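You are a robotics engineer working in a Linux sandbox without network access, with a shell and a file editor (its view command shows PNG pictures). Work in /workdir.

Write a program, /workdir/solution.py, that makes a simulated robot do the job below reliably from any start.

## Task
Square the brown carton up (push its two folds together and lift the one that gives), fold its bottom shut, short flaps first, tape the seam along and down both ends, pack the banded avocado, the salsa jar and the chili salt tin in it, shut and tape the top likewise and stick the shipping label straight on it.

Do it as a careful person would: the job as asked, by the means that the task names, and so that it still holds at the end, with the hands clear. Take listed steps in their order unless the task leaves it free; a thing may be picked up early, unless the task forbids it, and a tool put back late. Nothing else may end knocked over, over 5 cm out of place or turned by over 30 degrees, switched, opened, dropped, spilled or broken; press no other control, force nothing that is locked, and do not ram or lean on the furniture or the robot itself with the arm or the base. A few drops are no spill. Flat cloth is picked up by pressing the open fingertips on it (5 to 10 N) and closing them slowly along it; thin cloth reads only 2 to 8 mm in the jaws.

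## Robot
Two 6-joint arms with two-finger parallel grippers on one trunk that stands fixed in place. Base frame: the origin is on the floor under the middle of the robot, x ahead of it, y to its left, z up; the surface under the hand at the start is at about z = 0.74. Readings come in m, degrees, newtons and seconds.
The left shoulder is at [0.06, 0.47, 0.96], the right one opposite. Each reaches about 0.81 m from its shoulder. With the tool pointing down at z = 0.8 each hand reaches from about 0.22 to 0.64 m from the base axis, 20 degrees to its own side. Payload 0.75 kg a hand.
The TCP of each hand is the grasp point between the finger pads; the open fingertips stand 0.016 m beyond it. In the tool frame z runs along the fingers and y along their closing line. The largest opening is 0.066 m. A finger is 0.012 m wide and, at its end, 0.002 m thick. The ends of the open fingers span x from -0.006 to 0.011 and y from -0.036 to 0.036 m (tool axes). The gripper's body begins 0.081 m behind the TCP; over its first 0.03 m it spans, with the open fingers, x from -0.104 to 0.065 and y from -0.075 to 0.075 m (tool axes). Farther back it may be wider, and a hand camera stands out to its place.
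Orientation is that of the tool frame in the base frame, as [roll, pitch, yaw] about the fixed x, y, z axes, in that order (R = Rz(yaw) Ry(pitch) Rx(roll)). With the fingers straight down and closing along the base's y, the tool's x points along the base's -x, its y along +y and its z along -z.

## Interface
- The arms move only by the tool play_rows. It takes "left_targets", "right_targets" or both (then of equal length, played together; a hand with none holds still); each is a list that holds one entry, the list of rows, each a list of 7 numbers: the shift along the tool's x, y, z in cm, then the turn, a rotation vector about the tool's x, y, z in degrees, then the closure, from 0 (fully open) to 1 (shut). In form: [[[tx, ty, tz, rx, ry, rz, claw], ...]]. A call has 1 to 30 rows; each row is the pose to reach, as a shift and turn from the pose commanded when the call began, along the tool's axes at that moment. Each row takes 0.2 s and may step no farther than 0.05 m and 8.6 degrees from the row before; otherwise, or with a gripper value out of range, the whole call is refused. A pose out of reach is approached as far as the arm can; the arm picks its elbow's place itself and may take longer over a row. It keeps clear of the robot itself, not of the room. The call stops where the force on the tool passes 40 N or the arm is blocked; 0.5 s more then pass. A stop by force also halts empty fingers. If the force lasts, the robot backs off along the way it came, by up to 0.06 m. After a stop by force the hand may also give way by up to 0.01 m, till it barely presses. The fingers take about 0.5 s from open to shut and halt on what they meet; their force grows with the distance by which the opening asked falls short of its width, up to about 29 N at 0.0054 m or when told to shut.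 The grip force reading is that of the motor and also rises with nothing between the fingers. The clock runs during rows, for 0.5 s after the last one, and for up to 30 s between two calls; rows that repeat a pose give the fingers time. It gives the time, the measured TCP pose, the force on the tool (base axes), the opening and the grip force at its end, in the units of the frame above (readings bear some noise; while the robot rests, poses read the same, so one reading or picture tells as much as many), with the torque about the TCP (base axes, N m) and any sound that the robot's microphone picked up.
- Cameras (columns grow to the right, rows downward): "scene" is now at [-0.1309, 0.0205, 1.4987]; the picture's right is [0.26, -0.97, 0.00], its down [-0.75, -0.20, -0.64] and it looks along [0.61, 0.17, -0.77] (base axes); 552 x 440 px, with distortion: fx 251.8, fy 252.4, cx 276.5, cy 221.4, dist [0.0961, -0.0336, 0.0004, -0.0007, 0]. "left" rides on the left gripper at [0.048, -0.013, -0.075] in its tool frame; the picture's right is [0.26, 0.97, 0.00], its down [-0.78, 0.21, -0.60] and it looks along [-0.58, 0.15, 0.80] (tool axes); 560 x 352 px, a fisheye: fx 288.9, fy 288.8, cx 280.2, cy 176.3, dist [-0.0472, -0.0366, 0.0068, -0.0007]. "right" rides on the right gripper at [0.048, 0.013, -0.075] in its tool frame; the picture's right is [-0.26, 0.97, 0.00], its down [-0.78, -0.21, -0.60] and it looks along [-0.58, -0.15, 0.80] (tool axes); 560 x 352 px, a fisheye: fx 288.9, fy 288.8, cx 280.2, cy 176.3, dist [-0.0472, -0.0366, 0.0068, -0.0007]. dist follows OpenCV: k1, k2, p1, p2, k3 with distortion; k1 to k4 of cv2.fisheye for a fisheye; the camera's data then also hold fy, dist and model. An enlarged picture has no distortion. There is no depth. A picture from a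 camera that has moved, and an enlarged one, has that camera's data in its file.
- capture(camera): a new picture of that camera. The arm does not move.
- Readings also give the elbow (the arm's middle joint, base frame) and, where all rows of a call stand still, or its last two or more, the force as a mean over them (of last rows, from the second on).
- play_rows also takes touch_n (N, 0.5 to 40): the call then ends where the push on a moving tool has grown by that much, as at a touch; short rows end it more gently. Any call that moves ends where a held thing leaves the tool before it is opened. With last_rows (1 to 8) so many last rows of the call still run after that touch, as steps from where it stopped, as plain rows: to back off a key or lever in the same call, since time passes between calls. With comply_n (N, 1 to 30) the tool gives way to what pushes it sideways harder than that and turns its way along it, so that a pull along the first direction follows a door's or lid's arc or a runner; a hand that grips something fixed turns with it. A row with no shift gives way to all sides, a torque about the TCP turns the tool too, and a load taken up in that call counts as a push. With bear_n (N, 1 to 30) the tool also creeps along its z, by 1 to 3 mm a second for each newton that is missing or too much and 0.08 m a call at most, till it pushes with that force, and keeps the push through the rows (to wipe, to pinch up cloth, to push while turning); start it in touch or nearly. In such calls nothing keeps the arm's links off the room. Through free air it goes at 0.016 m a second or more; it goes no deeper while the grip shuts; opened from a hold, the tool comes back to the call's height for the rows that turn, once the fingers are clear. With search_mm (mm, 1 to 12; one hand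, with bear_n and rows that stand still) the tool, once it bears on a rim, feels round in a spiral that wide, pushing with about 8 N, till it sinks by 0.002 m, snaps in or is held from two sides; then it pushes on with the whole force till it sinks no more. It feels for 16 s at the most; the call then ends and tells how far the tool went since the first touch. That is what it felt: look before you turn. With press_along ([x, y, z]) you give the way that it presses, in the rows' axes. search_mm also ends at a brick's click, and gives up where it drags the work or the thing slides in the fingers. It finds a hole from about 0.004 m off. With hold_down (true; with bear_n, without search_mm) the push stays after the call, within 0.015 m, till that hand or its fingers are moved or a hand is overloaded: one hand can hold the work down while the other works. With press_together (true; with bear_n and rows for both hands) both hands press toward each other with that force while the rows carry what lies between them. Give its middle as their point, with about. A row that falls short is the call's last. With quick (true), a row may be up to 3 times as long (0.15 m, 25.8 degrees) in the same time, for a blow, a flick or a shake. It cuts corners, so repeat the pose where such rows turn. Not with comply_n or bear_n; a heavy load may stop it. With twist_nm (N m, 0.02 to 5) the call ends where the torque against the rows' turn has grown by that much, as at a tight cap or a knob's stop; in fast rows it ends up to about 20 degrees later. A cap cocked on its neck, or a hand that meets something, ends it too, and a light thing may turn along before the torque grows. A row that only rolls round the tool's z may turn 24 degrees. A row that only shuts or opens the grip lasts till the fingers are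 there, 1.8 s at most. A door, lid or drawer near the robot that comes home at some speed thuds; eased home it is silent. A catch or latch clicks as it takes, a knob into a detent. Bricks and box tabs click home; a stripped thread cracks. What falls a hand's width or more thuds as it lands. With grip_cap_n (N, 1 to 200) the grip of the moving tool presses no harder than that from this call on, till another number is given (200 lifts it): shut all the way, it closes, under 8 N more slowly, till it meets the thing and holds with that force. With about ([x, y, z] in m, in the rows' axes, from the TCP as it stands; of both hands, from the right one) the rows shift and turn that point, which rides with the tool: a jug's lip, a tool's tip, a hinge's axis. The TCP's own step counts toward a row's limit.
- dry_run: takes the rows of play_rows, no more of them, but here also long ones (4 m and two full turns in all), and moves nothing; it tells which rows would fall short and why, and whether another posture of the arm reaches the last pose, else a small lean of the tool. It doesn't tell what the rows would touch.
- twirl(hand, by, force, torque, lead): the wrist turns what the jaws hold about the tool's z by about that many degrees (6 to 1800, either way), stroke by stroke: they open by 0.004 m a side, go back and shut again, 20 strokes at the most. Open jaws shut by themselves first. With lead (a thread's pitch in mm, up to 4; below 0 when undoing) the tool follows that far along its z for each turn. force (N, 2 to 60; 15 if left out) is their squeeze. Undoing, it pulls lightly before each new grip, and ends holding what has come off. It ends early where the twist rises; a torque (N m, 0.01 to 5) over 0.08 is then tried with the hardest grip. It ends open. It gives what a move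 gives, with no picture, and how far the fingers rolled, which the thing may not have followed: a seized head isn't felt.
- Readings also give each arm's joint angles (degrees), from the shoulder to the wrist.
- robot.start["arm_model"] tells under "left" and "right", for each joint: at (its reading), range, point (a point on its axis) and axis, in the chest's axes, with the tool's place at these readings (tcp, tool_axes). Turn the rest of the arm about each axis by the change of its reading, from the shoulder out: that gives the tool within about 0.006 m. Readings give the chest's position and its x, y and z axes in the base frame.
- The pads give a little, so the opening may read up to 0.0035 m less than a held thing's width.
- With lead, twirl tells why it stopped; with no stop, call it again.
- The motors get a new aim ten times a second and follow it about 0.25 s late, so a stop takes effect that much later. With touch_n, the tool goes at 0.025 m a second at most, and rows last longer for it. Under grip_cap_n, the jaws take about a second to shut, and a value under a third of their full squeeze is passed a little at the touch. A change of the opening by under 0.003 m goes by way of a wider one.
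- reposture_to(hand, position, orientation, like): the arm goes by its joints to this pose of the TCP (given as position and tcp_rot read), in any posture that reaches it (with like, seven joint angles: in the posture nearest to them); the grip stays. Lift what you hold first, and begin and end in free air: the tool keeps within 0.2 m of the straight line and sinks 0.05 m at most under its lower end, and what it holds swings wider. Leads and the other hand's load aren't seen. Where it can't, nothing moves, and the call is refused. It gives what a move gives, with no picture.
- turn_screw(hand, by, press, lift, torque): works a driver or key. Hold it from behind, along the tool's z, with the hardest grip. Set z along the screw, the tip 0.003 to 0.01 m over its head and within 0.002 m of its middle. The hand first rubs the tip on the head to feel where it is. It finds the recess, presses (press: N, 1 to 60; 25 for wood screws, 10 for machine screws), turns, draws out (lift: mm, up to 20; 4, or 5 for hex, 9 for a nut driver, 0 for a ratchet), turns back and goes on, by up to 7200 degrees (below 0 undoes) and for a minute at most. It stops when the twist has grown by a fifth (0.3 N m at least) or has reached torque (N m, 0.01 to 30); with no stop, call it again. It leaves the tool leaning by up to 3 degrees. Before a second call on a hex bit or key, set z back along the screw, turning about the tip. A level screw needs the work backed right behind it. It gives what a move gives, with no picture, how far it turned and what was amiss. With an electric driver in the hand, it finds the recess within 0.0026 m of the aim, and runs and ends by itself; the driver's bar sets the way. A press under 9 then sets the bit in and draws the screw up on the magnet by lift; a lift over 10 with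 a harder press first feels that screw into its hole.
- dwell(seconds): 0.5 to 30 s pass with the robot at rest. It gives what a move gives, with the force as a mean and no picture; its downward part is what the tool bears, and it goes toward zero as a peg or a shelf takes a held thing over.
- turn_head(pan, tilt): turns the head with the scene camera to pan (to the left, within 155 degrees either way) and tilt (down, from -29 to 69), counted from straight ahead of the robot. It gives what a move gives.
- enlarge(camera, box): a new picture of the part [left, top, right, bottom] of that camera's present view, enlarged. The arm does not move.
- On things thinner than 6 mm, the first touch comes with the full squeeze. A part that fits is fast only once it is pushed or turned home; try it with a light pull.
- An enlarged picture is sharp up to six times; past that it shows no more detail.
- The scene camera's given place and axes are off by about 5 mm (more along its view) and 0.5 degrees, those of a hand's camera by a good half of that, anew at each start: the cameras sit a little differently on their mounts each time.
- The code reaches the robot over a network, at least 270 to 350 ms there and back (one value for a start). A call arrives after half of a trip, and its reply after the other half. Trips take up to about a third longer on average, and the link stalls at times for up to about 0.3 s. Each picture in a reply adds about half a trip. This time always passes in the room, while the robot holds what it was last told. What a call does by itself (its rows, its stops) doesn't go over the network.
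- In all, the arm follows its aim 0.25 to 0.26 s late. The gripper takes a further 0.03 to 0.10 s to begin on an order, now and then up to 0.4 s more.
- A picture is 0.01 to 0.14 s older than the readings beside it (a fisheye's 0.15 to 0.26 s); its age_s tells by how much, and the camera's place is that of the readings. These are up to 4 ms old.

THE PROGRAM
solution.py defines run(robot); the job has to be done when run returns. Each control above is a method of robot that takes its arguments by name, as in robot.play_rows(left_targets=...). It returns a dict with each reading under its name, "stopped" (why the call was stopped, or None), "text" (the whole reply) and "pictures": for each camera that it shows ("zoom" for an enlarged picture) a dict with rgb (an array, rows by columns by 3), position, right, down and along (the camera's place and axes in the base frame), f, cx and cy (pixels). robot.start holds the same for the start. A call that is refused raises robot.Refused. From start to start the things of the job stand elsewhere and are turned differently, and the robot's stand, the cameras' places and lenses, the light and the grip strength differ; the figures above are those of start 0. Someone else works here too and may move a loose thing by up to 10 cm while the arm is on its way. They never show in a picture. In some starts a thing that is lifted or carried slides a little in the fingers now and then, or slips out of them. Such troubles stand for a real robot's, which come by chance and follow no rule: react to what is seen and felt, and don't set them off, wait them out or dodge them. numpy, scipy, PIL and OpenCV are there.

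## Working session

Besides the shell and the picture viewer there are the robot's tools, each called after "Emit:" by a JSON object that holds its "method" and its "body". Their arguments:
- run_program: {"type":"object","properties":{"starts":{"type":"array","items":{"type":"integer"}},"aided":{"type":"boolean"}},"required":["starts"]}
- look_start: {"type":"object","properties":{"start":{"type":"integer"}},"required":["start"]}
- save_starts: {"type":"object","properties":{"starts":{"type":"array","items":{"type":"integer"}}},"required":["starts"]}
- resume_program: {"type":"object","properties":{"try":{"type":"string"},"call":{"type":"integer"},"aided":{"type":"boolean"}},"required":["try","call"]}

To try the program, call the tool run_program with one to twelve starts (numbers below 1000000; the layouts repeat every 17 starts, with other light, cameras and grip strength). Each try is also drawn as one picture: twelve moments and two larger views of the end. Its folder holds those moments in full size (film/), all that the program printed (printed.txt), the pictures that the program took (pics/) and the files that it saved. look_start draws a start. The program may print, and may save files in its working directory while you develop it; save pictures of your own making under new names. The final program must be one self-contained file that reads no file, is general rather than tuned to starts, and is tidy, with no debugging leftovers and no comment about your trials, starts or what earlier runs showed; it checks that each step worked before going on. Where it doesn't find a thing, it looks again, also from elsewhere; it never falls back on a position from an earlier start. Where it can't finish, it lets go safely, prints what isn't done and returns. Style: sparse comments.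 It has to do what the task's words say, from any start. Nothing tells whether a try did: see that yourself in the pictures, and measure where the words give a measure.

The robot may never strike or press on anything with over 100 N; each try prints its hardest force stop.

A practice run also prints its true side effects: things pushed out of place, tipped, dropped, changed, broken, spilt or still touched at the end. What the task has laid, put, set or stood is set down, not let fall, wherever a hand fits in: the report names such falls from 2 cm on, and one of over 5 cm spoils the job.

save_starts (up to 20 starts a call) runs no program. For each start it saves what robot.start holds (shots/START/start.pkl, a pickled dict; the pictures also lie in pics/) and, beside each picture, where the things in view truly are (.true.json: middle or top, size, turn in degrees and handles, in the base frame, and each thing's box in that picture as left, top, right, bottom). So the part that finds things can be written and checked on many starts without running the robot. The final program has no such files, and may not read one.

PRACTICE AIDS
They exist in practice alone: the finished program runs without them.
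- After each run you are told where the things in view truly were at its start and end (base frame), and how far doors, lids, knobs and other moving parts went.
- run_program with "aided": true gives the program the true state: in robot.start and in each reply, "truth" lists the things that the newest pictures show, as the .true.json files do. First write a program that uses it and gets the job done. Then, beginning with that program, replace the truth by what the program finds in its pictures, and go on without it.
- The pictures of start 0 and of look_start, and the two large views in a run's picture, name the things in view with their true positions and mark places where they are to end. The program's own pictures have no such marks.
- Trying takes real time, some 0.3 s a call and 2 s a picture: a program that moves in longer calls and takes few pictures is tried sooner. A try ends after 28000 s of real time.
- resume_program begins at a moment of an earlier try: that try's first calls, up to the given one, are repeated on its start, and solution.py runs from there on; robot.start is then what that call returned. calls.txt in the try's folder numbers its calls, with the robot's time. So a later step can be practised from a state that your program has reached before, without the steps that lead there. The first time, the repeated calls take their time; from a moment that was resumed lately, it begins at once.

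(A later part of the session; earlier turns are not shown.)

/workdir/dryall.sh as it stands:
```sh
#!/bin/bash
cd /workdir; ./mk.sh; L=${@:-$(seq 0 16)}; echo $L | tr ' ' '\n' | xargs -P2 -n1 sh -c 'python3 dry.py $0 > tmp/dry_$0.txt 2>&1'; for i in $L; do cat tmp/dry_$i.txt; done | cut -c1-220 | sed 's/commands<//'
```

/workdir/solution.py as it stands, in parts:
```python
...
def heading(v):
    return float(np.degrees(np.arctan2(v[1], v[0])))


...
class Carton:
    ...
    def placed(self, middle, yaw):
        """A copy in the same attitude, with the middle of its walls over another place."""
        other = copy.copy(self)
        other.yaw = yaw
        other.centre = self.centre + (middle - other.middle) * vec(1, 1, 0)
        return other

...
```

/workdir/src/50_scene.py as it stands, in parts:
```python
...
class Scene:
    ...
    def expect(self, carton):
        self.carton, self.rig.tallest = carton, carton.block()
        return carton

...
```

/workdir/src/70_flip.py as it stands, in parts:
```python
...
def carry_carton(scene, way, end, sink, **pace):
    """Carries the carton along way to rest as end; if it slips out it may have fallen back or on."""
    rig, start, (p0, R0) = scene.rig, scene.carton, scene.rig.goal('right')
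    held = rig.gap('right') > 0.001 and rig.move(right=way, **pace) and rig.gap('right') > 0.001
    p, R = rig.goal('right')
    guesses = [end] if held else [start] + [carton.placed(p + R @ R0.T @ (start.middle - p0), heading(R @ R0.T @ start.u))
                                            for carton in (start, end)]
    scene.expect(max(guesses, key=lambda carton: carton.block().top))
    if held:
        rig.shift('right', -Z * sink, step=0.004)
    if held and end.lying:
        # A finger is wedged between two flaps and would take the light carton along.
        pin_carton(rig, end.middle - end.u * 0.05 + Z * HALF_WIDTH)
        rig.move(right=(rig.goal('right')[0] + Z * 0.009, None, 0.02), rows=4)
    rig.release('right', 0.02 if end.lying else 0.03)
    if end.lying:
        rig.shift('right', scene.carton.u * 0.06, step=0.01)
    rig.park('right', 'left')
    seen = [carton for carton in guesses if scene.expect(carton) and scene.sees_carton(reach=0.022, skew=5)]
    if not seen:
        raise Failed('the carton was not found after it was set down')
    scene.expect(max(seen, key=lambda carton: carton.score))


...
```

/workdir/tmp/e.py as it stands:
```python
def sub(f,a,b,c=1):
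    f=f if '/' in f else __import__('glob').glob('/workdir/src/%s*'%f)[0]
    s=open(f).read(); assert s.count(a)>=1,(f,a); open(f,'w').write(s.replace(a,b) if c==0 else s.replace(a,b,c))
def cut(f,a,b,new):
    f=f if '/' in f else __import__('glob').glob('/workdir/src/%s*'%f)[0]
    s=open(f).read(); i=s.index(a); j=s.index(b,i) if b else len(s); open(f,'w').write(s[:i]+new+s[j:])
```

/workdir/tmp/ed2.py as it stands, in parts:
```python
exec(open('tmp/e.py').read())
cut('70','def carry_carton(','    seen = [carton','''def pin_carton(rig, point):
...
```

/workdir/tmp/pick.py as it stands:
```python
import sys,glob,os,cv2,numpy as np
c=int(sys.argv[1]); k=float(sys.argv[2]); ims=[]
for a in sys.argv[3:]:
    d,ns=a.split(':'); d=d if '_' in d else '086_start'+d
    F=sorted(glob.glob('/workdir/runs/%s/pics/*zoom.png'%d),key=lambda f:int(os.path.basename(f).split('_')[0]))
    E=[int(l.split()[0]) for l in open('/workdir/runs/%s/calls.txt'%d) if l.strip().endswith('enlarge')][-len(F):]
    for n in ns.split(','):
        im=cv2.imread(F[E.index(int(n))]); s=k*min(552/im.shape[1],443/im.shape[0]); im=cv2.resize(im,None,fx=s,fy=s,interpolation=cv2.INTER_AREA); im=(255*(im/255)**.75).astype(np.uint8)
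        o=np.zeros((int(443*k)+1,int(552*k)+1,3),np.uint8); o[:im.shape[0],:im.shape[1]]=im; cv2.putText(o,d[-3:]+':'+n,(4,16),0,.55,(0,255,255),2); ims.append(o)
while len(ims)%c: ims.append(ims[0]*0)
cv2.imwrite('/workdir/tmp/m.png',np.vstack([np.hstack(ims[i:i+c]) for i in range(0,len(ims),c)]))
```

```bash
cd /workdir; cat > tmp/ed3.py <<'EOF'
exec(open('tmp/e.py').read())
cut('70',"    guesses = [end] if held","    scene.expect(max(guesses","""    along = [carton.placed(p + R @ R0.T @ (start.middle - p0), heading(R @ R0.T @ start.u)) for carton in (start, end)]
    guesses = [end] if held else along + [start]
""")
EOF
python3 tmp/ed3.py; sed -n 14,50p src/70_flip.py; timeout 200 ./dryall.sh 3 7 2>&1 | grep -v "other 8\|other 1[012]\|leaflet" | tail -20 | cut -c1-200; cat src/[0-9]*.py > solution.py; python3 -m pyflakes solution.py; grep -n "def sees_carton" -A14 src/50_scene.py; sed -n 18,28p runs/090_start126/log.txt | cut -c1-200;  sed -n 18,26p runs/090_start88/log.txt | cut -c1-200
```

```text
def pin_carton(rig, point):
    over, pressing = (at_tip(point + Z * up, tool(-85, 60, -90), 0, -Z * force) for up, force in ((0.02, 0), (0, 21)))
    rig.enter('left', [over, pressing])
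    rig.move(left=pressing, step=0.006)


def carry_carton(scene, way, end, sink, **pace):
    """Carries the carton along way to rest as end; if it slips out it may have fallen back or on."""
    rig, start, (p0, R0) = scene.rig, scene.carton, scene.rig.goal('right')
    held = rig.gap('right') > 0.001 and rig.move(right=way, **pace) and rig.gap('right') > 0.001
    p, R = rig.goal('right')
    along = [carton.placed(p + R @ R0.T @ (start.middle - p0), heading(R @ R0.T @ start.u)) for carton in (start, end)]
    guesses = [end] if held else along + [start]
    scene.expect(max(guesses, key=lambda carton: carton.block().top))
    if held:
        rig.shift('right', -Z * sink, step=0.004)
    if held and end.lying:
        # A finger is wedged between two flaps and would take the light carton along.
        pin_carton(rig, end.middle - end.u * 0.05 + Z * HALF_WIDTH)
        rig.move(right=(rig.goal('right')[0] + Z * 0.009, None, 0.02), rows=4)
    rig.release('right', 0.02 if end.lying else 0.03)
    if end.lying:
        rig.shift('right', scene.carton.u * 0.06, step=0.01)
    rig.park('right', 'left')
    seen = [carton for carton in guesses if scene.expect(carton) and scene.sees_carton(reach=0.022, skew=5)]
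    if not seen:
        raise Failed('the carton was not found after it was set down')
    scene.expect(max(seen, key=lambda carton: carton.score))


def lay_way(carton, place, swerve):
    """Round the far end to the right long flap, then with the carton to its side."""
    start = carton.middle
    p, R, *_ = at_tip(carton.at(END - 0.025, -WIDTH / 2 - 0.0015) * vec(1, 1, 0) + Z * (TABLE + 0.028),
                      tool(carton.yaw + 180, 57))
3 | calls | 384 | 15s |   plan 10 (390,-70,750) -0.03 |   plan 10 (390,-70,750) -0.03
7 | calls | 362 | 17s |   plan 10 (350,-280,750) -0.03 |   plan 10 (350,-280,750) -0.03
84:    def sees_carton(self, *guesses, reach=0.015, skew=2):
85-        """Looks over a wider field if the carton is not where it was expected."""
86-        best = self.fitted(self.carton, reach, skew, *guesses)
87-        poor = 0.385 if best.lowest(*FLAPS) > 85 else 0.42
88-        for reach in (0.035, 0.06, 0.08):
89-            if best.score < poor + 0.05:
90-                rough = self.fitted(self.carton, reach, 4, *guesses)
91-                rough.flaps = self.carton.flaps
92-                best = max(best, self.fitted(rough, 0.015, 3, *guesses), key=lambda fit: fit.score)
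93-        if best.score > poor:
94-            self.carton.__dict__.update(best.__dict__)
95-            self.expect(self.carton)
96-        return best.score > poor
97-
98-    def measure(self, *guesses, **field):
  feel True r(488,-246,751)e(-0,-1,-0)F(2,1,14) C(489,-177,742) y-89 t0 w=2
  drag l(245,451,1024)e(-2,1,1)F(-0,0,0) r(293,-469,1066)e(-1,1,3)F(2,1,-3) C(391,-170,742) y-99 t0 w=2
  look flat carton (381,-237,750) y-98 0.88 err(1,2) y+1
  plan 7 (380,-240,750) -0.03
  look flat carton (381,-238,750) y-99 0.87 err(1,1) y+0
  feel True l(380,-51,739)e(1,0,0)F(9,-14,-1) C(391,-170,742) y-99 t0 w=2
  feel True r(323,-414,744)e(-1,0,1)F(7,-3,-6) C(391,-170,742) y-99 t0 w=2
   #127 stopped in row 1 (right hand): the force on the tool passed its limit at 47 N (the readings are from after the stop); the commanded pose is now the me
  feel True r(322,-393,745)e(-0,2,1)F(-1,-1,-2) C(396,-159,742) y-101 t0 w=2
  close_in l(383,-47,739)e(4,2,0)F(-3,5,0) r(322,-393,745)e(-0,2,1)F(-1,-1,-2) C(396,-159,742) y-101 t0 w=2
  lift8 l(386,-39,739)e(3,5,-0)F(5,-6,13) r(320,-373,766)e(-2,15,3)F(4,-2,-7) C(400,-151,746) y-100 t3 w=2
  feel True r(363,-246,746)e(-0,-1,0)F(9,2,-5) C(371,8,742) y-86 t0 w=2
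  feel True r(361,-223,746)e(-1,0,0)F(8,-2,-4) C(372,19,742) y-87 t0 w=2
  close_in l(334,123,741)e(-1,2,0)F(-1,1,26) r(361,-223,746)e(-1,0,0)F(8,-2,-4) C(372,19,742) y-87 t0 w=2
  lift8 l(335,130,741)e(0,6,0)F(0,2,19) r(358,-214,767)e(-3,6,1)F(8,-9,-7) C(372,25,742) y-88 t0 w=10
  lift34 l(338,129,742)e(3,5,1)F(-5,15,-0) r(356,-189,829)e(-3,8,4)F(-0,-10,-1) C(374,22,743) y-88 t1 w=40
   #103 stopped in row 16 (left hand): the force on the tool passed its limit at 40 N (the readings are from after the stop); the commanded pose is now the me
  lift90 l(334,82,773)e(0,0,0)F(-4,4,1) r(348,-124,879)e(0,0,0)F(6,5,1) C(365,-30,742) y-86 t0 w=94
  overbend l(294,470,1069)e(-1,0,6)F(1,-1,-1) r(356,-176,944)e(-3,-1,8)F(-1,1,-6) C(362,13,742) y-88 t0 w=82
  open_flat True
python3.13: No module named pyflakes
```

Emit:
{"method": "run_program", "body": {"starts": [127,128,129,130,131,132,133,134]}}

```text
start 127: the program ran to its end; ended at 1457 s after 658 calls; force stops 0; side effects: none; picture: runs/093_start127/film.png
truly, at the start (base frame, m): brown carton middle [0.441, -0.145, 0.742], turned -91.0 degrees; banded avocado middle [0.367, 0.048, 0.772], turned -15.0 degrees; brown carton inside top [0.397, -0.145, 0.813], turned -91.0 degrees; salsa jar middle [0.335, 0.129, 0.778], turned -15.0 degrees; chili salt tin middle [0.422, 0.105, 0.761], turned -15.0 degrees; shipping label middle [0.56, 0.082, 0.815], turned -93.0 degrees; goods tray middle [0.37, 0.084, 0.746], turned -15.0 degrees; brown carton left bottom flap middle [0.359, -0.114, 0.748], turned to 0.0 degrees (shut 90.0, open 0.0); brown carton front bottom flap middle [0.355, -0.144, 0.742], turned to 0.0 degrees (shut 90.0, open 0.0); brown carton left wall middle [0.442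, -0.115, 0.748], turned to 2.0 degrees (shut 90.0, open 0.0); brown carton back bottom flap middle [0.354, -0.284, 0.751], turned to 0.0 degrees (shut 90.0, open 0.0); label feeder middle [0.586, 0.08, 0.777], turned -93.0 degrees; brown carton back wall middle [0.44, -0.285, 0.751], turned to 178.0 degrees (shut 90.0, open 0.0); brown carton left top flap middle [0.524, -0.116, 0.748], turned to 0.0 degrees (shut 90.0, open 0.0); brown carton front top flap middle [0.528, -0.146, 0.742], turned to 0.0 degrees (shut 90.0, open 0.0); brown carton back top flap middle [0.526, -0.286, 0.751], turned to 0.0 degrees (shut 90.0, open 0.0)
truly, at the end (base frame, m): brown carton middle [0.428, -0.107, 0.792], turned -36.0 degrees; banded avocado middle [0.377, -0.193, 0.771], turned -106.0 degrees; brown carton inside top [0.386, -0.166, 0.748], turned -36.0 degrees; salsa jar middle [0.433, -0.157, 0.78], turned -45.0 degrees; chili salt tin middle [0.384, -0.124, 0.762], turned -34.0 degrees; shipping label middle [0.407, -0.151, 0.845], turned -125.0 degrees; brown carton back top flap middle [0.366, -0.196, 0.843], turned to 89.8 degrees (shut 90.0, open 0.0); red tape gun middle [0.476, -0.489, 0.769], turned 7.0 degrees; brown carton back wall middle [0.346, -0.225, 0.792], turned to 91.1 degrees (shut 90.0, open 0.0); brown carton right top flap middle [0.44, -0.205, 0.839], turned to 90.0 degrees (shut 90.0, open 0.0); linen caddy middle [0.537, 0.57, 0.764], turned -90.0 degrees; brown carton right wall middle [0.469, -0.226, 0.792], turned to 88.9 degrees (shut 90.0, open 0.0); brown carton left top flap middle [0.333, -0.127, 0.839], turned to 90.0 degrees (shut 90.0, open 0.0); brown carton front top flap middle [0.407, -0.136, 0.843], turned to 90.4 degrees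 (shut 90.0, open 0.0); brown carton back bottom flap middle [0.366, -0.196, 0.742], turned to 90.0 degrees (shut 90.0, open 0.0)
truly, parts that move: brown carton left bottom flap turns from 90 (shut) to 0 (open) degrees: 0 at the start, 0 to 123 on the way, 89.7 at the end; brown carton front bottom flap turns from 90 (shut) to 0 (open) degrees: 0 at the start, -1.5 to 90.3 on the way, 90 at the end; brown carton left wall turns from 90 (shut) to 0 (open) degrees: 2 at the start, 2 to 131.7 on the way, 88.9 at the end; brown carton back bottom flap turns from 90 (shut) to 0 (open) degrees: 0 at the start, -15.4 to 90.4 on the way, 90 at the end; brown carton back wall turns from 90 (shut) to 0 (open) degrees: 178 at the start, 48.3 to 178 on the way, 91.1 at the end; brown carton left top flap turns from 90 (shut) to 0 (open) degrees: 0 at the start, 0 to 120.7 on the way, 90 at the end; brown carton front top flap turns from 90 (shut) to 0 (open) degrees: 0 at the start, -10.1 to 90.4 on the way, 90.4 at the end; brown carton back top flap turns from 90 (shut) to 0 (open) degrees: 0 at the start, -9.3 to 90.4 on the way, 89.8 at the end

start 128: the program ran to its end; ended at 1263 s after 520 calls; force stops 0; side effects: none; picture: runs/093_start128/film.png
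truly, at the start (base frame, m): brown carton middle [0.381, -0.194, 0.742], turned -82.0 degrees; banded avocado middle [0.297, 0.101, 0.772], turned -113.0 degrees; brown carton inside top [0.337, -0.2, 0.813], turned -82.0 degrees; salsa jar middle [0.382, 0.121, 0.778], turned -113.0 degrees; chili salt tin middle [0.347, 0.038, 0.761], turned -113.0 degrees; shipping label middle [0.504, 0.033, 0.815], turned -90.0 degrees; goods tray middle [0.333, 0.093, 0.746], turned -113.0 degrees; label feeder middle [0.53, 0.033, 0.777], turned -90.0 degrees; brown carton left bottom flap middle [0.295, -0.176, 0.748], turned to 0.0 degrees (shut 90.0, open 0.0); brown carton front bottom flap middle [0.295, -0.206, 0.742], turned to 0.0 degrees (shut 90.0, open 0.0); brown carton left wall middle [0.376, -0.164, 0.748], turned to 2.0 degrees (shut 90.0, open 0.0); brown carton back bottom flap middle [0.315, -0.345, 0.751], turned to 0.0 degrees (shut 90.0, open 0.0); brown carton back wall middle [0.401, -0.332, 0.751], turned to 178.0 degrees (shut 90.0, open 0.0); brown carton left top flap middle [0.458, -0.152, 0.748], turned to 0.0 degrees (shut 90.0, open 0.0); brown carton front top flap middle [0.466, -0.181, 0.742], turned to 0.0 degrees (shut 90.0, open 0.0); brown carton back top flap middle [0.486, -0.32, 0.751], turned to 0.0 degrees (shut 90.0, open 0.0)
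truly, at the end (base frame, m): brown carton middle [0.418, -0.105, 0.792], turned -36.0 degrees; banded avocado middle [0.359, -0.177, 0.771], turned 67.0 degrees; brown carton inside top [0.377, -0.164, 0.748], turned -36.0 degrees; salsa jar middle [0.426, -0.152, 0.78], turned -142.0 degrees; chili salt tin middle [0.368, -0.112, 0.763], turned -108.0 degrees; shipping label middle [0.398, -0.149, 0.845], turned -126.0 degrees; red tape gun middle [0.431, -0.492, 0.769], turned 4.0 degrees; brown carton back top flap middle [0.357, -0.194, 0.843], turned to 89.8 degrees (shut 90.0, open 0.0); brown carton back wall middle [0.336, -0.223, 0.792], turned to 90.8 degrees (shut 90.0, open 0.0); brown carton right top flap middle [0.431, -0.203, 0.839], turned to 90.0 degrees (shut 90.0, open 0.0); linen caddy middle [0.487, 0.62, 0.764], turned -90.0 degrees; brown carton right wall middle [0.46, -0.224, 0.792], turned to 89.2 degrees (shut 90.0, open 0.0); brown carton left top flap middle [0.324, -0.125, 0.839], turned to 90.0 degrees (shut 90.0, open 0.0); brown carton front top flap middle [0.398, -0.134, 0.843], turned to 90.3 degrees (shut 90.0, open 0.0); brown carton back bottom flap middle [0.357, -0.194, 0.742], turned to 90.0 degrees (shut 90.0, open 0.0)
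truly, parts that move: brown carton left bottom flap turns from 90 (shut) to 0 (open) degrees: 0 at the start, 0 to 116.4 on the way, 89.7 at the end; brown carton front bottom flap turns from 90 (shut) to 0 (open) degrees: 0 at the start, -1.5 to 90.3 on the way, 90 at the end; brown carton left wall turns from 90 (shut) to 0 (open) degrees: 2 at the start, 2 to 131.7 on the way, 89.2 at the end; brown carton back bottom flap turns from 90 (shut) to 0 (open) degrees: 0 at the start, -14.7 to 90.4 on the way, 90 at the end; brown carton back wall turns from 90 (shut) to 0 (open) degrees: 178 at the start, 48.3 to 178 on the way, 90.8 at the end; brown carton left top flap turns from 90 (shut) to 0 (open) degrees: 0 at the start, 0 to 113.4 on the way, 90 at the end; brown carton front top flap turns from 90 (shut) to 0 (open) degrees: 0 at the start, -14.1 to 90.4 on the way, 90.3 at the end; brown carton back top flap turns from 90 (shut) to 0 (open) degrees: 0 at the start, -1.3 to 90.3 on the way, 89.8 at the end

start 129: the program ran to its end; ended at 1309 s after 565 calls; force stops 0; side effects: none; picture: runs/093_start129/film.png
truly, at the start (base frame, m): brown carton middle [0.379, -0.23, 0.742], turned -97.0 degrees; banded avocado middle [0.312, 0.104, 0.772], turned -101.0 degrees; brown carton inside top [0.334, -0.224, 0.813], turned -97.0 degrees; salsa jar middle [0.391, 0.142, 0.778], turned -101.0 degrees; chili salt tin middle [0.374, 0.053, 0.761], turned -101.0 degrees; shipping label middle [0.53, 0.0, 0.815], turned -71.0 degrees; brown carton back wall middle [0.361, -0.369, 0.751], turned to 178.0 degrees (shut 90.0, open 0.0); brown carton back bottom flap middle [0.275, -0.358, 0.751], turned to 0.0 degrees (shut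 90.0, open 0.0); brown carton back top flap middle [0.446, -0.38, 0.751], turned to 0.0 degrees (shut 90.0, open 0.0); brown carton left wall middle [0.382, -0.2, 0.748], turned to 2.0 degrees (shut 90.0, open 0.0); brown carton front bottom flap middle [0.293, -0.219, 0.742], turned to 0.0 degrees (shut 90.0, open 0.0); brown carton left bottom flap middle [0.301, -0.19, 0.748], turned to 0.0 degrees (shut 90.0, open 0.0); goods tray middle [0.349, 0.104, 0.746], turned -101.0 degrees; brown carton front top flap middle [0.464, -0.241, 0.742], turned to 0.0 degrees (shut 90.0, open 0.0); brown carton left top flap middle [0.464, -0.211, 0.748], turned to 0.0 degrees (shut 90.0, open 0.0); label feeder middle [0.555, 0.009, 0.777], turned -71.0 degrees
truly, at the end (base frame, m): brown carton middle [0.409, -0.152, 0.792], turned -36.0 degrees; banded avocado middle [0.35, -0.228, 0.771], turned 73.0 degrees; brown carton inside top [0.366, -0.211, 0.748], turned -36.0 degrees; salsa jar middle [0.403, -0.197, 0.779], turned -107.0 degrees; chili salt tin middle [0.356, -0.157, 0.763], turned -122.0 degrees; shipping label middle [0.382, -0.201, 0.846], turned -125.0 degrees; brown carton back top flap middle [0.346, -0.24, 0.843], turned to 89.9 degrees (shut 90.0, open 0.0); brown carton right top flap middle [0.42, -0.25, 0.839], turned to 90.0 degrees (shut 90.0, open 0.0); brown carton back wall middle [0.325, -0.269, 0.792], turned to 90.5 degrees (shut 90.0, open 0.0); red tape gun middle [0.427, -0.597, 0.769], turned 23.0 degrees; linen caddy middle [0.487, 0.52, 0.764], turned -90.0 degrees; brown carton right wall middle [0.449, -0.271, 0.792], turned to 89.5 degrees (shut 90.0, open 0.0); brown carton left top flap middle [0.313, -0.172, 0.839], turned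 to 90.0 degrees (shut 90.0, open 0.0); brown carton front top flap middle [0.388, -0.181, 0.843], turned to 90.3 degrees (shut 90.0, open 0.0); brown carton back bottom flap middle [0.346, -0.24, 0.742], turned to 90.0 degrees (shut 90.0, open 0.0); caddy knob middle [0.345, 0.737, 0.761], turned -90.0 degrees
truly, parts that move: brown carton back wall turns from 90 (shut) to 0 (open) degrees: 178 at the start, 46.9 to 178 on the way, 90.5 at the end; brown carton back bottom flap turns from 90 (shut) to 0 (open) degrees: 0 at the start, -13.3 to 90.4 on the way, 90 at the end; brown carton back top flap turns from 90 (shut) to 0 (open) degrees: 0 at the start, -1.5 to 90.4 on the way, 89.9 at the end; brown carton left wall turns from 90 (shut) to 0 (open) degrees: 2 at the start, 2 to 133.1 on the way, 89.5 at the end; brown carton front bottom flap turns from 90 (shut) to 0 (open) degrees: 0 at the start, -1.5 to 90.3 on the way, 90 at the end; brown carton left bottom flap turns from 90 (shut) to 0 (open) degrees: 0 at the start, 0 to 114.1 on the way, 89.7 at the end; brown carton front top flap turns from 90 (shut) to 0 (open) degrees: 0 at the start, -13.6 to 90.3 on the way, 90.3 at the end; brown carton left top flap turns from 90 (shut) to 0 (open) degrees: 0 at the start, 0 to 114.4 on the way, 90 at the end

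start 130: the program ran to its end; ended at 1976 s after 829 calls; force stops 0; side effects: none; picture: runs/093_start130/film.png
truly, at the start (base frame, m): brown carton middle [0.363, -0.066, 0.742], turned -108.0 degrees; banded avocado middle [0.284, 0.246, 0.772], turned -88.0 degrees; brown carton inside top [0.321, -0.052, 0.813], turned -108.0 degrees; salsa jar middle [0.351, 0.301, 0.778], turned -88.0 degrees; chili salt tin middle [0.355, 0.211, 0.761], turned -88.0 degrees; shipping label middle [0.526, 0.154, 0.815], turned -79.0 degrees; brown carton left wall middle [0.372, -0.037, 0.748], turned to 2.0 degrees (shut 90.0, open 0.0); brown carton left bottom flap middle [0.294, -0.012, 0.748], turned to 0.0 degrees (shut 90.0, open 0.0); brown carton front bottom flap middle [0.281, -0.04, 0.742], turned to 0.0 degrees (shut 90.0, open 0.0); brown carton back wall middle [0.321, -0.199, 0.751], turned to 178.0 degrees (shut 90.0, open 0.0); brown carton left top flap middle [0.451, -0.062, 0.748], turned to 0.0 degrees (shut 90.0, open 0.0); brown carton front top flap middle [0.446, -0.092, 0.742], turned to 0.0 degrees (shut 90.0, open 0.0); brown carton back bottom flap middle [0.239, -0.173, 0.751], turned to 0.0 degrees (shut 90.0, open 0.0); brown carton back top flap middle [0.403, -0.225, 0.751], turned to 0.0 degrees (shut 90.0, open 0.0); goods tray middle [0.319, 0.255, 0.746], turned -88.0 degrees; label feeder middle [0.551, 0.159, 0.777], turned -79.0 degrees
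truly, at the end (base frame, m): brown carton middle [0.431, -0.11, 0.792], turned -36.0 degrees; banded avocado middle [0.369, -0.188, 0.771], turned 84.0 degrees; brown carton inside top [0.389, -0.168, 0.748], turned -36.0 degrees; salsa jar middle [0.427, -0.154, 0.779], turned -75.0 degrees; chili salt tin middle [0.378, -0.112, 0.763], turned -28.0 degrees; shipping label middle [0.414, -0.155, 0.845], turned -125.0 degrees; red tape gun middle [0.398, -0.392, 0.769], turned 33.0 degrees; brown carton back top flap middle [0.369, -0.199, 0.843], turned to 89.8 degrees (shut 90.0, open 0.0); brown carton back wall middle [0.348, -0.228, 0.792], turned to 90.5 degrees (shut 90.0, open 0.0); brown carton right top flap middle [0.443, -0.207, 0.839], turned to 90.0 degrees (shut 90.0, open 0.0); goods tray middle [0.319, 0.255, 0.746], turned -88.0 degrees; brown carton right wall middle [0.472, -0.228, 0.792], turned to 89.5 degrees (shut 90.0, open 0.0); brown carton left top flap middle [0.336, -0.13, 0.839], turned to 90.0 degrees (shut 90.0, open 0.0); brown carton front top flap middle [0.41, -0.139, 0.843], turned to 90.4 degrees (shut 90.0, open 0.0); linen caddy middle [0.487, 0.67, 0.764], turned -90.0 degrees; brown carton back bottom flap middle [0.369, -0.199, 0.742], turned to 90.0 degrees (shut 90.0, open 0.0)
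truly, parts that move: brown carton left wall turns from 90 (shut) to 0 (open) degrees: 2 at the start, 2 to 135 on the way, 89.5 at the end; brown carton left bottom flap turns from 90 (shut) to 0 (open) degrees: 0 at the start, 0 to 119.2 on the way, 89.7 at the end; brown carton front bottom flap turns from 90 (shut) to 0 (open) degrees: 0 at the start, -2.4 to 90.4 on the way, 90 at the end; brown carton back wall turns from 90 (shut) to 0 (open) degrees: 178 at the start, 45 to 178 on the way, 90.5 at the end; brown carton left top flap turns from 90 (shut) to 0 (open) degrees: 0 at the start, 0 to 122.7 on the way, 90 at the end; brown carton front top flap turns from 90 (shut) to 0 (open) degrees: 0 at the start, -12.5 to 90.4 on the way, 90.4 at the end; brown carton back bottom flap turns from 90 (shut) to 0 (open) degrees: 0 at the start, -11.1 to 90.4 on the way, 90 at the end; brown carton back top flap turns from 90 (shut) to 0 (open) degrees: 0 at the start, -9.5 to 90.4 on the way, 89.8 at the end

start 131: the program ran to its end; ended at 1508 s after 671 calls; force stops 0; side effects: none; picture: runs/093_start131/film.png
truly, at the start (base frame, m): brown carton middle [0.407, -0.115, 0.742], turned -90.0 degrees; banded avocado middle [0.349, 0.041, 0.772], turned 0.0 degrees; brown carton inside top [0.362, -0.115, 0.813], turned -90.0 degrees; salsa jar middle [0.297, 0.111, 0.778], turned 0.0 degrees; chili salt tin middle [0.387, 0.111, 0.761], turned 0.0 degrees; shipping label middle [0.543, 0.103, 0.815], turned -118.0 degrees; brown carton left bottom flap middle [0.325, -0.085, 0.748], turned to 0.0 degrees (shut 90.0, open 0.0); brown carton front bottom flap middle [0.321, -0.115, 0.742], turned to 0.0 degrees (shut 90.0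, open 0.0); goods tray middle [0.342, 0.077, 0.746], turned 0.0 degrees; brown carton left wall middle [0.407, -0.085, 0.748], turned to 2.0 degrees (shut 90.0, open 0.0); brown carton back bottom flap middle [0.321, -0.255, 0.751], turned to 0.0 degrees (shut 90.0, open 0.0); brown carton back wall middle [0.407, -0.255, 0.751], turned to 178.0 degrees (shut 90.0, open 0.0); brown carton left top flap middle [0.489, -0.085, 0.748], turned to 0.0 degrees (shut 90.0, open 0.0); brown carton front top flap middle [0.493, -0.115, 0.742], turned to 0.0 degrees (shut 90.0, open 0.0); label feeder middle [0.566, 0.091, 0.777], turned -118.0 degrees; brown carton back top flap middle [0.493, -0.255, 0.751], turned to 0.0 degrees (shut 90.0, open 0.0)
truly, at the end (base frame, m): brown carton middle [0.415, -0.106, 0.792], turned -35.0 degrees; banded avocado middle [0.359, -0.189, 0.771], turned -105.0 degrees; brown carton inside top [0.375, -0.165, 0.748], turned -35.0 degrees; salsa jar middle [0.424, -0.153, 0.78], turned -9.0 degrees; chili salt tin middle [0.363, -0.112, 0.763], turned -11.0 degrees; shipping label middle [0.391, -0.149, 0.845], turned -124.0 degrees; red tape gun middle [0.451, -0.465, 0.769], turned 7.0 degrees; brown carton back top flap middle [0.355, -0.195, 0.843], turned to 89.8 degrees (shut 90.0, open 0.0); brown carton back wall middle [0.335, -0.225, 0.792], turned to 90.7 degrees (shut 90.0, open 0.0); brown carton right top flap middle [0.43, -0.203, 0.839], turned to 90.0 degrees (shut 90.0, open 0.0); brown carton right wall middle [0.459, -0.223, 0.792], turned to 89.3 degrees (shut 90.0, open 0.0); brown carton left top flap middle [0.321, -0.127, 0.839], turned to 90.0 degrees (shut 90.0, open 0.0); brown carton front top flap middle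 [0.395, -0.135, 0.843], turned to 90.4 degrees (shut 90.0, open 0.0); linen caddy middle [0.537, 0.62, 0.764], turned -90.0 degrees; brown carton back bottom flap middle [0.355, -0.195, 0.742], turned to 90.0 degrees (shut 90.0, open 0.0)
truly, parts that move: brown carton left bottom flap turns from 90 (shut) to 0 (open) degrees: 0 at the start, 0 to 118.2 on the way, 89.7 at the end; brown carton front bottom flap turns from 90 (shut) to 0 (open) degrees: 0 at the start, -1.5 to 90.3 on the way, 90 at the end; brown carton left wall turns from 90 (shut) to 0 (open) degrees: 2 at the start, 2 to 130 on the way, 89.3 at the end; brown carton back bottom flap turns from 90 (shut) to 0 (open) degrees: 0 at the start, -11.3 to 90.4 on the way, 90 at the end; brown carton back wall turns from 90 (shut) to 0 (open) degrees: 178 at the start, 50 to 178 on the way, 90.7 at the end; brown carton left top flap turns from 90 (shut) to 0 (open) degrees: 0 at the start, 0 to 112.1 on the way, 90 at the end; brown carton front top flap turns from 90 (shut) to 0 (open) degrees: 0 at the start, -16.1 to 90.4 on the way, 90.4 at the end; brown carton back top flap turns from 90 (shut) to 0 (open) degrees: 0 at the start, -1.4 to 90.3 on the way, 89.8 at the end

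start 132: the program ran to its end; ended at 1405 s after 600 calls; force stops 0; side effects: none; picture: runs/093_start132/film.png
truly, at the start (base frame, m): banded avocado middle [0.39, 0.096, 0.772], turned -83.0 degrees; brown carton inside top [0.463, -0.173, 0.813], turned -67.0 degrees; salsa jar middle [0.453, 0.157, 0.778], turned -83.0 degrees; chili salt tin middle [0.464, 0.068, 0.761], turned -83.0 degrees; shipping label middle [0.588, 0.119, 0.815], turned -114.0 degrees; brown carton left bottom flap middle [0.416, -0.161, 0.748], turned to 0.0 degrees (shut 90.0, open 0.0); brown carton front bottom flap middle [0.425, -0.19, 0.742], turned to 0.0 degrees (shut 90.0, open 0.0); brown carton left wall middle [0.492, -0.128, 0.748], turned to 2.0 degrees (shut 90.0, open 0.0); brown carton back bottom flap middle [0.48, -0.319, 0.751], turned to 0.0 degrees (shut 90.0, open 0.0); brown carton back wall middle [0.559, -0.285, 0.751], turned to 178.0 degrees (shut 90.0, open 0.0); goods tray middle [0.425, 0.108, 0.746], turned -83.0 degrees; brown carton left top flap middle [0.568, -0.096, 0.748], turned to 0.0 degrees (shut 90.0, open 0.0); brown carton front top flap middle [0.584, -0.122, 0.742], turned to 0.0 degrees (shut 90.0, open 0.0); brown carton back top flap middle [0.638, -0.251, 0.751], turned to 0.0 degrees (shut 90.0, open 0.0); red tape gun middle [0.519, -0.506, 0.769], turned 7.0 degrees; label feeder middle [0.611, 0.109, 0.777], turned -114.0 degrees
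truly, at the end (base frame, m): brown carton middle [0.427, -0.109, 0.792], turned -35.0 degrees; banded avocado middle [0.371, -0.183, 0.771], turned 69.0 degrees; brown carton inside top [0.386, -0.168, 0.748], turned -35.0 degrees; salsa jar middle [0.427, -0.148, 0.779], turned -94.0 degrees; chili salt tin middle [0.376, -0.117, 0.763], turned -164.0 degrees; shipping label middle [0.406, -0.155, 0.845], turned -124.0 degrees; brown carton back top flap middle [0.366, -0.198, 0.843], turned to 89.8 degrees (shut 90.0, open 0.0); brown carton back wall middle [0.346, -0.227, 0.792], turned to 90.7 degrees (shut 90.0, open 0.0); brown carton right top flap middle [0.44, -0.206, 0.839], turned to 90.0 degrees (shut 90.0, open 0.0); red tape gun middle [0.532, -0.505, 0.769], turned 7.0 degrees; brown carton right wall middle [0.47, -0.226, 0.792], turned to 89.3 degrees (shut 90.0, open 0.0); brown carton left top flap middle [0.332, -0.13, 0.839], turned to 90.0 degrees (shut 90.0, open 0.0); brown carton front top flap middle [0.406, -0.138, 0.843], turned to 90.4 degrees (shut 90.0, open 0.0); brown carton back bottom flap middle [0.366, -0.198, 0.742], turned to 90.0 degrees (shut 90.0, open 0.0); linen caddy middle [0.587, 0.57, 0.764], turned -90.0 degrees
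truly, parts that move: brown carton left bottom flap turns from 90 (shut) to 0 (open) degrees: 0 at the start, 0 to 121.1 on the way, 89.7 at the end; brown carton front bottom flap turns from 90 (shut) to 0 (open) degrees: 0 at the start, -1.5 to 90.3 on the way, 90 at the end; brown carton left wall turns from 90 (shut) to 0 (open) degrees: 2 at the start, 2 to 133.3 on the way, 89.3 at the end; brown carton back bottom flap turns from 90 (shut) to 0 (open) degrees: 0 at the start, -12.6 to 90.4 on the way, 90 at the end; brown carton back wall turns from 90 (shut) to 0 (open) degrees: 178 at the start, 46.7 to 178 on the way, 90.7 at the end; brown carton left top flap turns from 90 (shut) to 0 (open) degrees: 0 at the start, 0 to 119.9 on the way, 90 at the end; brown carton front top flap turns from 90 (shut) to 0 (open) degrees: 0 at the start, -13.3 to 90.4 on the way, 90.4 at the end; brown carton back top flap turns from 90 (shut) to 0 (open) degrees: 0 at the start, -1.3 to 90.3 on the way, 89.8 at the end

start 133: the program ran to its end; ended at 1545 s after 678 calls; force stops 0; side effects: none; picture: runs/093_start133/film.png
truly, at the start (base frame, m): banded avocado middle [0.347, 0.306, 0.772], turned -95.0 degrees; brown carton inside top [0.434, -0.096, 0.813], turned 51.0 degrees; salsa jar middle [0.421, 0.352, 0.778], turned -95.0 degrees; chili salt tin middle [0.413, 0.262, 0.761], turned -95.0 degrees; shipping label middle [0.561, 0.207, 0.815], turned -98.0 degrees; brown carton left top flap middle [0.316, -0.04, 0.748], turned to 0.0 degrees (shut 90.0, open 0.0); brown carton left wall middle [0.38, -0.091, 0.748], turned to 2.0 degrees (shut 90.0, open 0.0); brown carton front top flap middle [0.331, -0.014, 0.742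], turned to 0.0 degrees (shut 90.0, open 0.0); brown carton left bottom flap middle [0.444, -0.143, 0.748], turned to 0.0 degrees (shut 90.0, open 0.0); brown carton front bottom flap middle [0.466, -0.122, 0.742], turned to 0.0 degrees (shut 90.0, open 0.0); brown carton back top flap middle [0.419, 0.095, 0.751], turned to 0.0 degrees (shut 90.0, open 0.0); brown carton back wall middle [0.486, 0.041, 0.751], turned to 178.0 degrees (shut 90.0, open 0.0); goods tray middle [0.383, 0.31, 0.746], turned -95.0 degrees; brown carton back bottom flap middle [0.554, -0.013, 0.751], turned to 0.0 degrees (shut 90.0, open 0.0); label feeder middle [0.587, 0.203, 0.777], turned -98.0 degrees; red tape gun middle [0.443, -0.361, 0.769], turned 18.0 degrees
truly, at the end (base frame, m): brown carton middle [0.427, -0.104, 0.792], turned -36.0 degrees; banded avocado middle [0.37, -0.178, 0.771], turned 70.0 degrees; brown carton inside top [0.385, -0.162, 0.748], turned -36.0 degrees; salsa jar middle [0.434, -0.152, 0.78], turned -67.0 degrees; chili salt tin middle [0.388, -0.113, 0.763], turned -121.0 degrees; shipping label middle [0.402, -0.147, 0.845], turned -125.0 degrees; brown carton back top flap middle [0.364, -0.192, 0.843], turned to 89.8 degrees (shut 90.0, open 0.0); red tape gun middle [0.451, -0.357, 0.769], turned 20.0 degrees; goods tray middle [0.383, 0.31, 0.746], turned -95.0 degrees; brown carton back wall middle [0.343, -0.22, 0.792], turned to 90.6 degrees (shut 90.0, open 0.0); brown carton right top flap middle [0.438, -0.202, 0.839], turned to 90.0 degrees (shut 90.0, open 0.0); brown carton right wall middle [0.467, -0.223, 0.792], turned to 89.4 degrees (shut 90.0, open 0.0); brown carton left top flap middle [0.332, -0.123, 0.839], turned to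 90.0 degrees (shut 90.0, open 0.0); brown carton front top flap middle [0.406, -0.133, 0.843], turned to 90.3 degrees (shut 90.0, open 0.0); brown carton back bottom flap middle [0.364, -0.192, 0.742], turned to 90.0 degrees (shut 90.0, open 0.0)
truly, parts that move: brown carton left top flap turns from 90 (shut) to 0 (open) degrees: 0 at the start, 0 to 121.7 on the way, 90 at the end; brown carton left wall turns from 90 (shut) to 0 (open) degrees: 2 at the start, 2 to 133.4 on the way, 89.4 at the end; brown carton front top flap turns from 90 (shut) to 0 (open) degrees: 0 at the start, -13.5 to 90.4 on the way, 90.3 at the end; brown carton left bottom flap turns from 90 (shut) to 0 (open) degrees: 0 at the start, 0 to 122.3 on the way, 89.7 at the end; brown carton front bottom flap turns from 90 (shut) to 0 (open) degrees: 0 at the start, -3.8 to 90.3 on the way, 90 at the end; brown carton back top flap turns from 90 (shut) to 0 (open) degrees: 0 at the start, -1.1 to 90.3 on the way, 89.8 at the end; brown carton back wall turns from 90 (shut) to 0 (open) degrees: 178 at the start, 46.6 to 178 on the way, 90.6 at the end; brown carton back bottom flap turns from 90 (shut) to 0 (open) degrees: 0 at the start, -13.5 to 90.4 on the way, 90 at the end

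start 134: the program ran to its end; ended at 1308 s after 573 calls; force stops 0; side effects: none; picture: runs/093_start134/film.png
truly, at the start (base frame, m): brown carton middle [0.384, -0.201, 0.742], turned -79.0 degrees; banded avocado middle [0.302, 0.099, 0.772], turned -99.0 degrees; brown carton inside top [0.34, -0.21, 0.813], turned -79.0 degrees; salsa jar middle [0.379, 0.14, 0.778], turned -99.0 degrees; chili salt tin middle [0.366, 0.051, 0.761], turned -99.0 degrees; shipping label middle [0.497, 0.01, 0.815], turned -85.0 degrees; brown carton left bottom flap middle [0.297, -0.188, 0.748], turned to 0.0 degrees (shut 90.0, open 0.0); brown carton left wall middle [0.378, -0.172, 0.748], turned to 2.0 degrees (shut 90.0, open 0.0); brown carton front bottom flap middle [0.299, -0.218, 0.742], turned to 0.0 degrees (shut 90.0, open 0.0); goods tray middle [0.339, 0.101, 0.746], turned -99.0 degrees; brown carton back wall middle [0.412, -0.338, 0.751], turned to 178.0 degrees (shut 90.0, open 0.0); brown carton back bottom flap middle [0.327, -0.355, 0.751], turned to 0.0 degrees (shut 90.0, open 0.0); brown carton left top flap middle [0.459, -0.155, 0.748], turned to 0.0 degrees (shut 90.0, open 0.0); brown carton front top flap middle [0.469, -0.184, 0.742], turned to 0.0 degrees (shut 90.0, open 0.0); label feeder middle [0.523, 0.012, 0.777], turned -85.0 degrees; brown carton back top flap middle [0.496, -0.321, 0.751], turned to 0.0 degrees (shut 90.0, open 0.0)
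truly, at the end (base frame, m): brown carton middle [0.427, -0.121, 0.792], turned -38.0 degrees; banded avocado middle [0.367, -0.189, 0.771], turned 65.0 degrees; brown carton inside top [0.383, -0.178, 0.748], turned -38.0 degrees; salsa jar middle [0.423, -0.165, 0.779], turned -111.0 degrees; chili salt tin middle [0.378, -0.123, 0.763], turned -121.0 degrees; shipping label middle [0.401, -0.165, 0.846], turned -127.0 degrees; red tape gun middle [0.428, -0.515, 0.769], turned 22.0 degrees; brown carton back top flap middle [0.362, -0.207, 0.843], turned to 89.8 degrees (shut 90.0, open 0.0); brown carton back wall middle [0.34, -0.235, 0.792], turned to 90.7 degrees (shut 90.0, open 0.0); brown carton right top flap middle [0.436, -0.219, 0.839], turned to 90.0 degrees (shut 90.0, open 0.0); linen caddy middle [0.487, 0.57, 0.764], turned -90.0 degrees; brown carton right wall middle [0.464, -0.241, 0.792], turned to 89.3 degrees (shut 90.0, open 0.0); brown carton left top flap middle [0.332, -0.137, 0.839], turned to 90.0 degrees (shut 90.0, open 0.0); brown carton front top flap middle [0.405, -0.149, 0.843], turned to 90.3 degrees (shut 90.0, open 0.0); brown carton back bottom flap middle [0.362, -0.207, 0.742], turned to 90.0 degrees (shut 90.0, open 0.0); caddy knob middle [0.345, 0.787, 0.761], turned -90.0 degrees
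truly, parts that move: brown carton left bottom flap turns from 90 (shut) to 0 (open) degrees: 0 at the start, 0 to 117.1 on the way, 89.7 at the end; brown carton left wall turns from 90 (shut) to 0 (open) degrees: 2 at the start, 2 to 131.2 on the way, 89.3 at the end; brown carton front bottom flap turns from 90 (shut) to 0 (open) degrees: 0 at the start, -1.5 to 90.2 on the way, 90 at the end; brown carton back wall turns from 90 (shut) to 0 (open) degrees: 178 at the start, 48.8 to 178 on the way, 90.7 at the end; brown carton back bottom flap turns from 90 (shut) to 0 (open) degrees: 0 at the start, -15.1 to 90.4 on the way, 90 at the end; brown carton left top flap turns from 90 (shut) to 0 (open) degrees: 0 at the start, 0 to 120.5 on the way, 90 at the end; brown carton front top flap turns from 90 (shut) to 0 (open) degrees: 0 at the start, -15.3 to 90.4 on the way, 90.3 at the end; brown carton back top flap turns from 90 (shut) to 0 (open) degrees: 0 at the start, -2 to 90.3 on the way, 89.8 at the end
```

```bash
cd /workdir; cp -r src tmp/src_bak_093; cp solution.py tmp/solution_093.py; for s in runs/093_*; do echo "$s: $(cat $s/printed.txt)"; done; cat tmp/fin.py; python3 tmp/fin.py 093 6 0.56
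```

```text
runs/093_start127: 
runs/093_start128: 
runs/093_start129: 
runs/093_start130: 
runs/093_start131: 
runs/093_start132: 
runs/093_start133: 
runs/093_start134: 
import sys,glob,subprocess
run=sys.argv[1]; A=[]
for d in sorted(glob.glob('/workdir/runs/%s_start*'%run)):
    E=[int(l.split()[0]) for l in open(d+'/calls.txt') if l.strip().endswith('enlarge')]
    g=[i for i in range(2,len(E)-1) if E[i+1]-E[i]>=26 and E[i]-E[i-1] in range(7,15) and E[i-1]-E[i-2]==1 and E[i]>150]
    pics=[]
    for i in g[:4]:
        j=i+1
        pics.append(E[min(j+1,len(E)-1)])
    A.append(d.split('/')[-1]+':'+','.join(map(str,pics+[E[-1]])))
print(A); subprocess.run(['python3','tmp/pick.py',sys.argv[2],sys.argv[3]]+A)
['093_start127:287,606,658', '093_start128:247,469,520', '093_start129:237,509,565', '093_start130:293,341,404,452,829', '093_start131:303,622,671,671', '093_start132:263,545,600', '093_start133:353,628,678,678', '093_start134:270,522,573,573']
```

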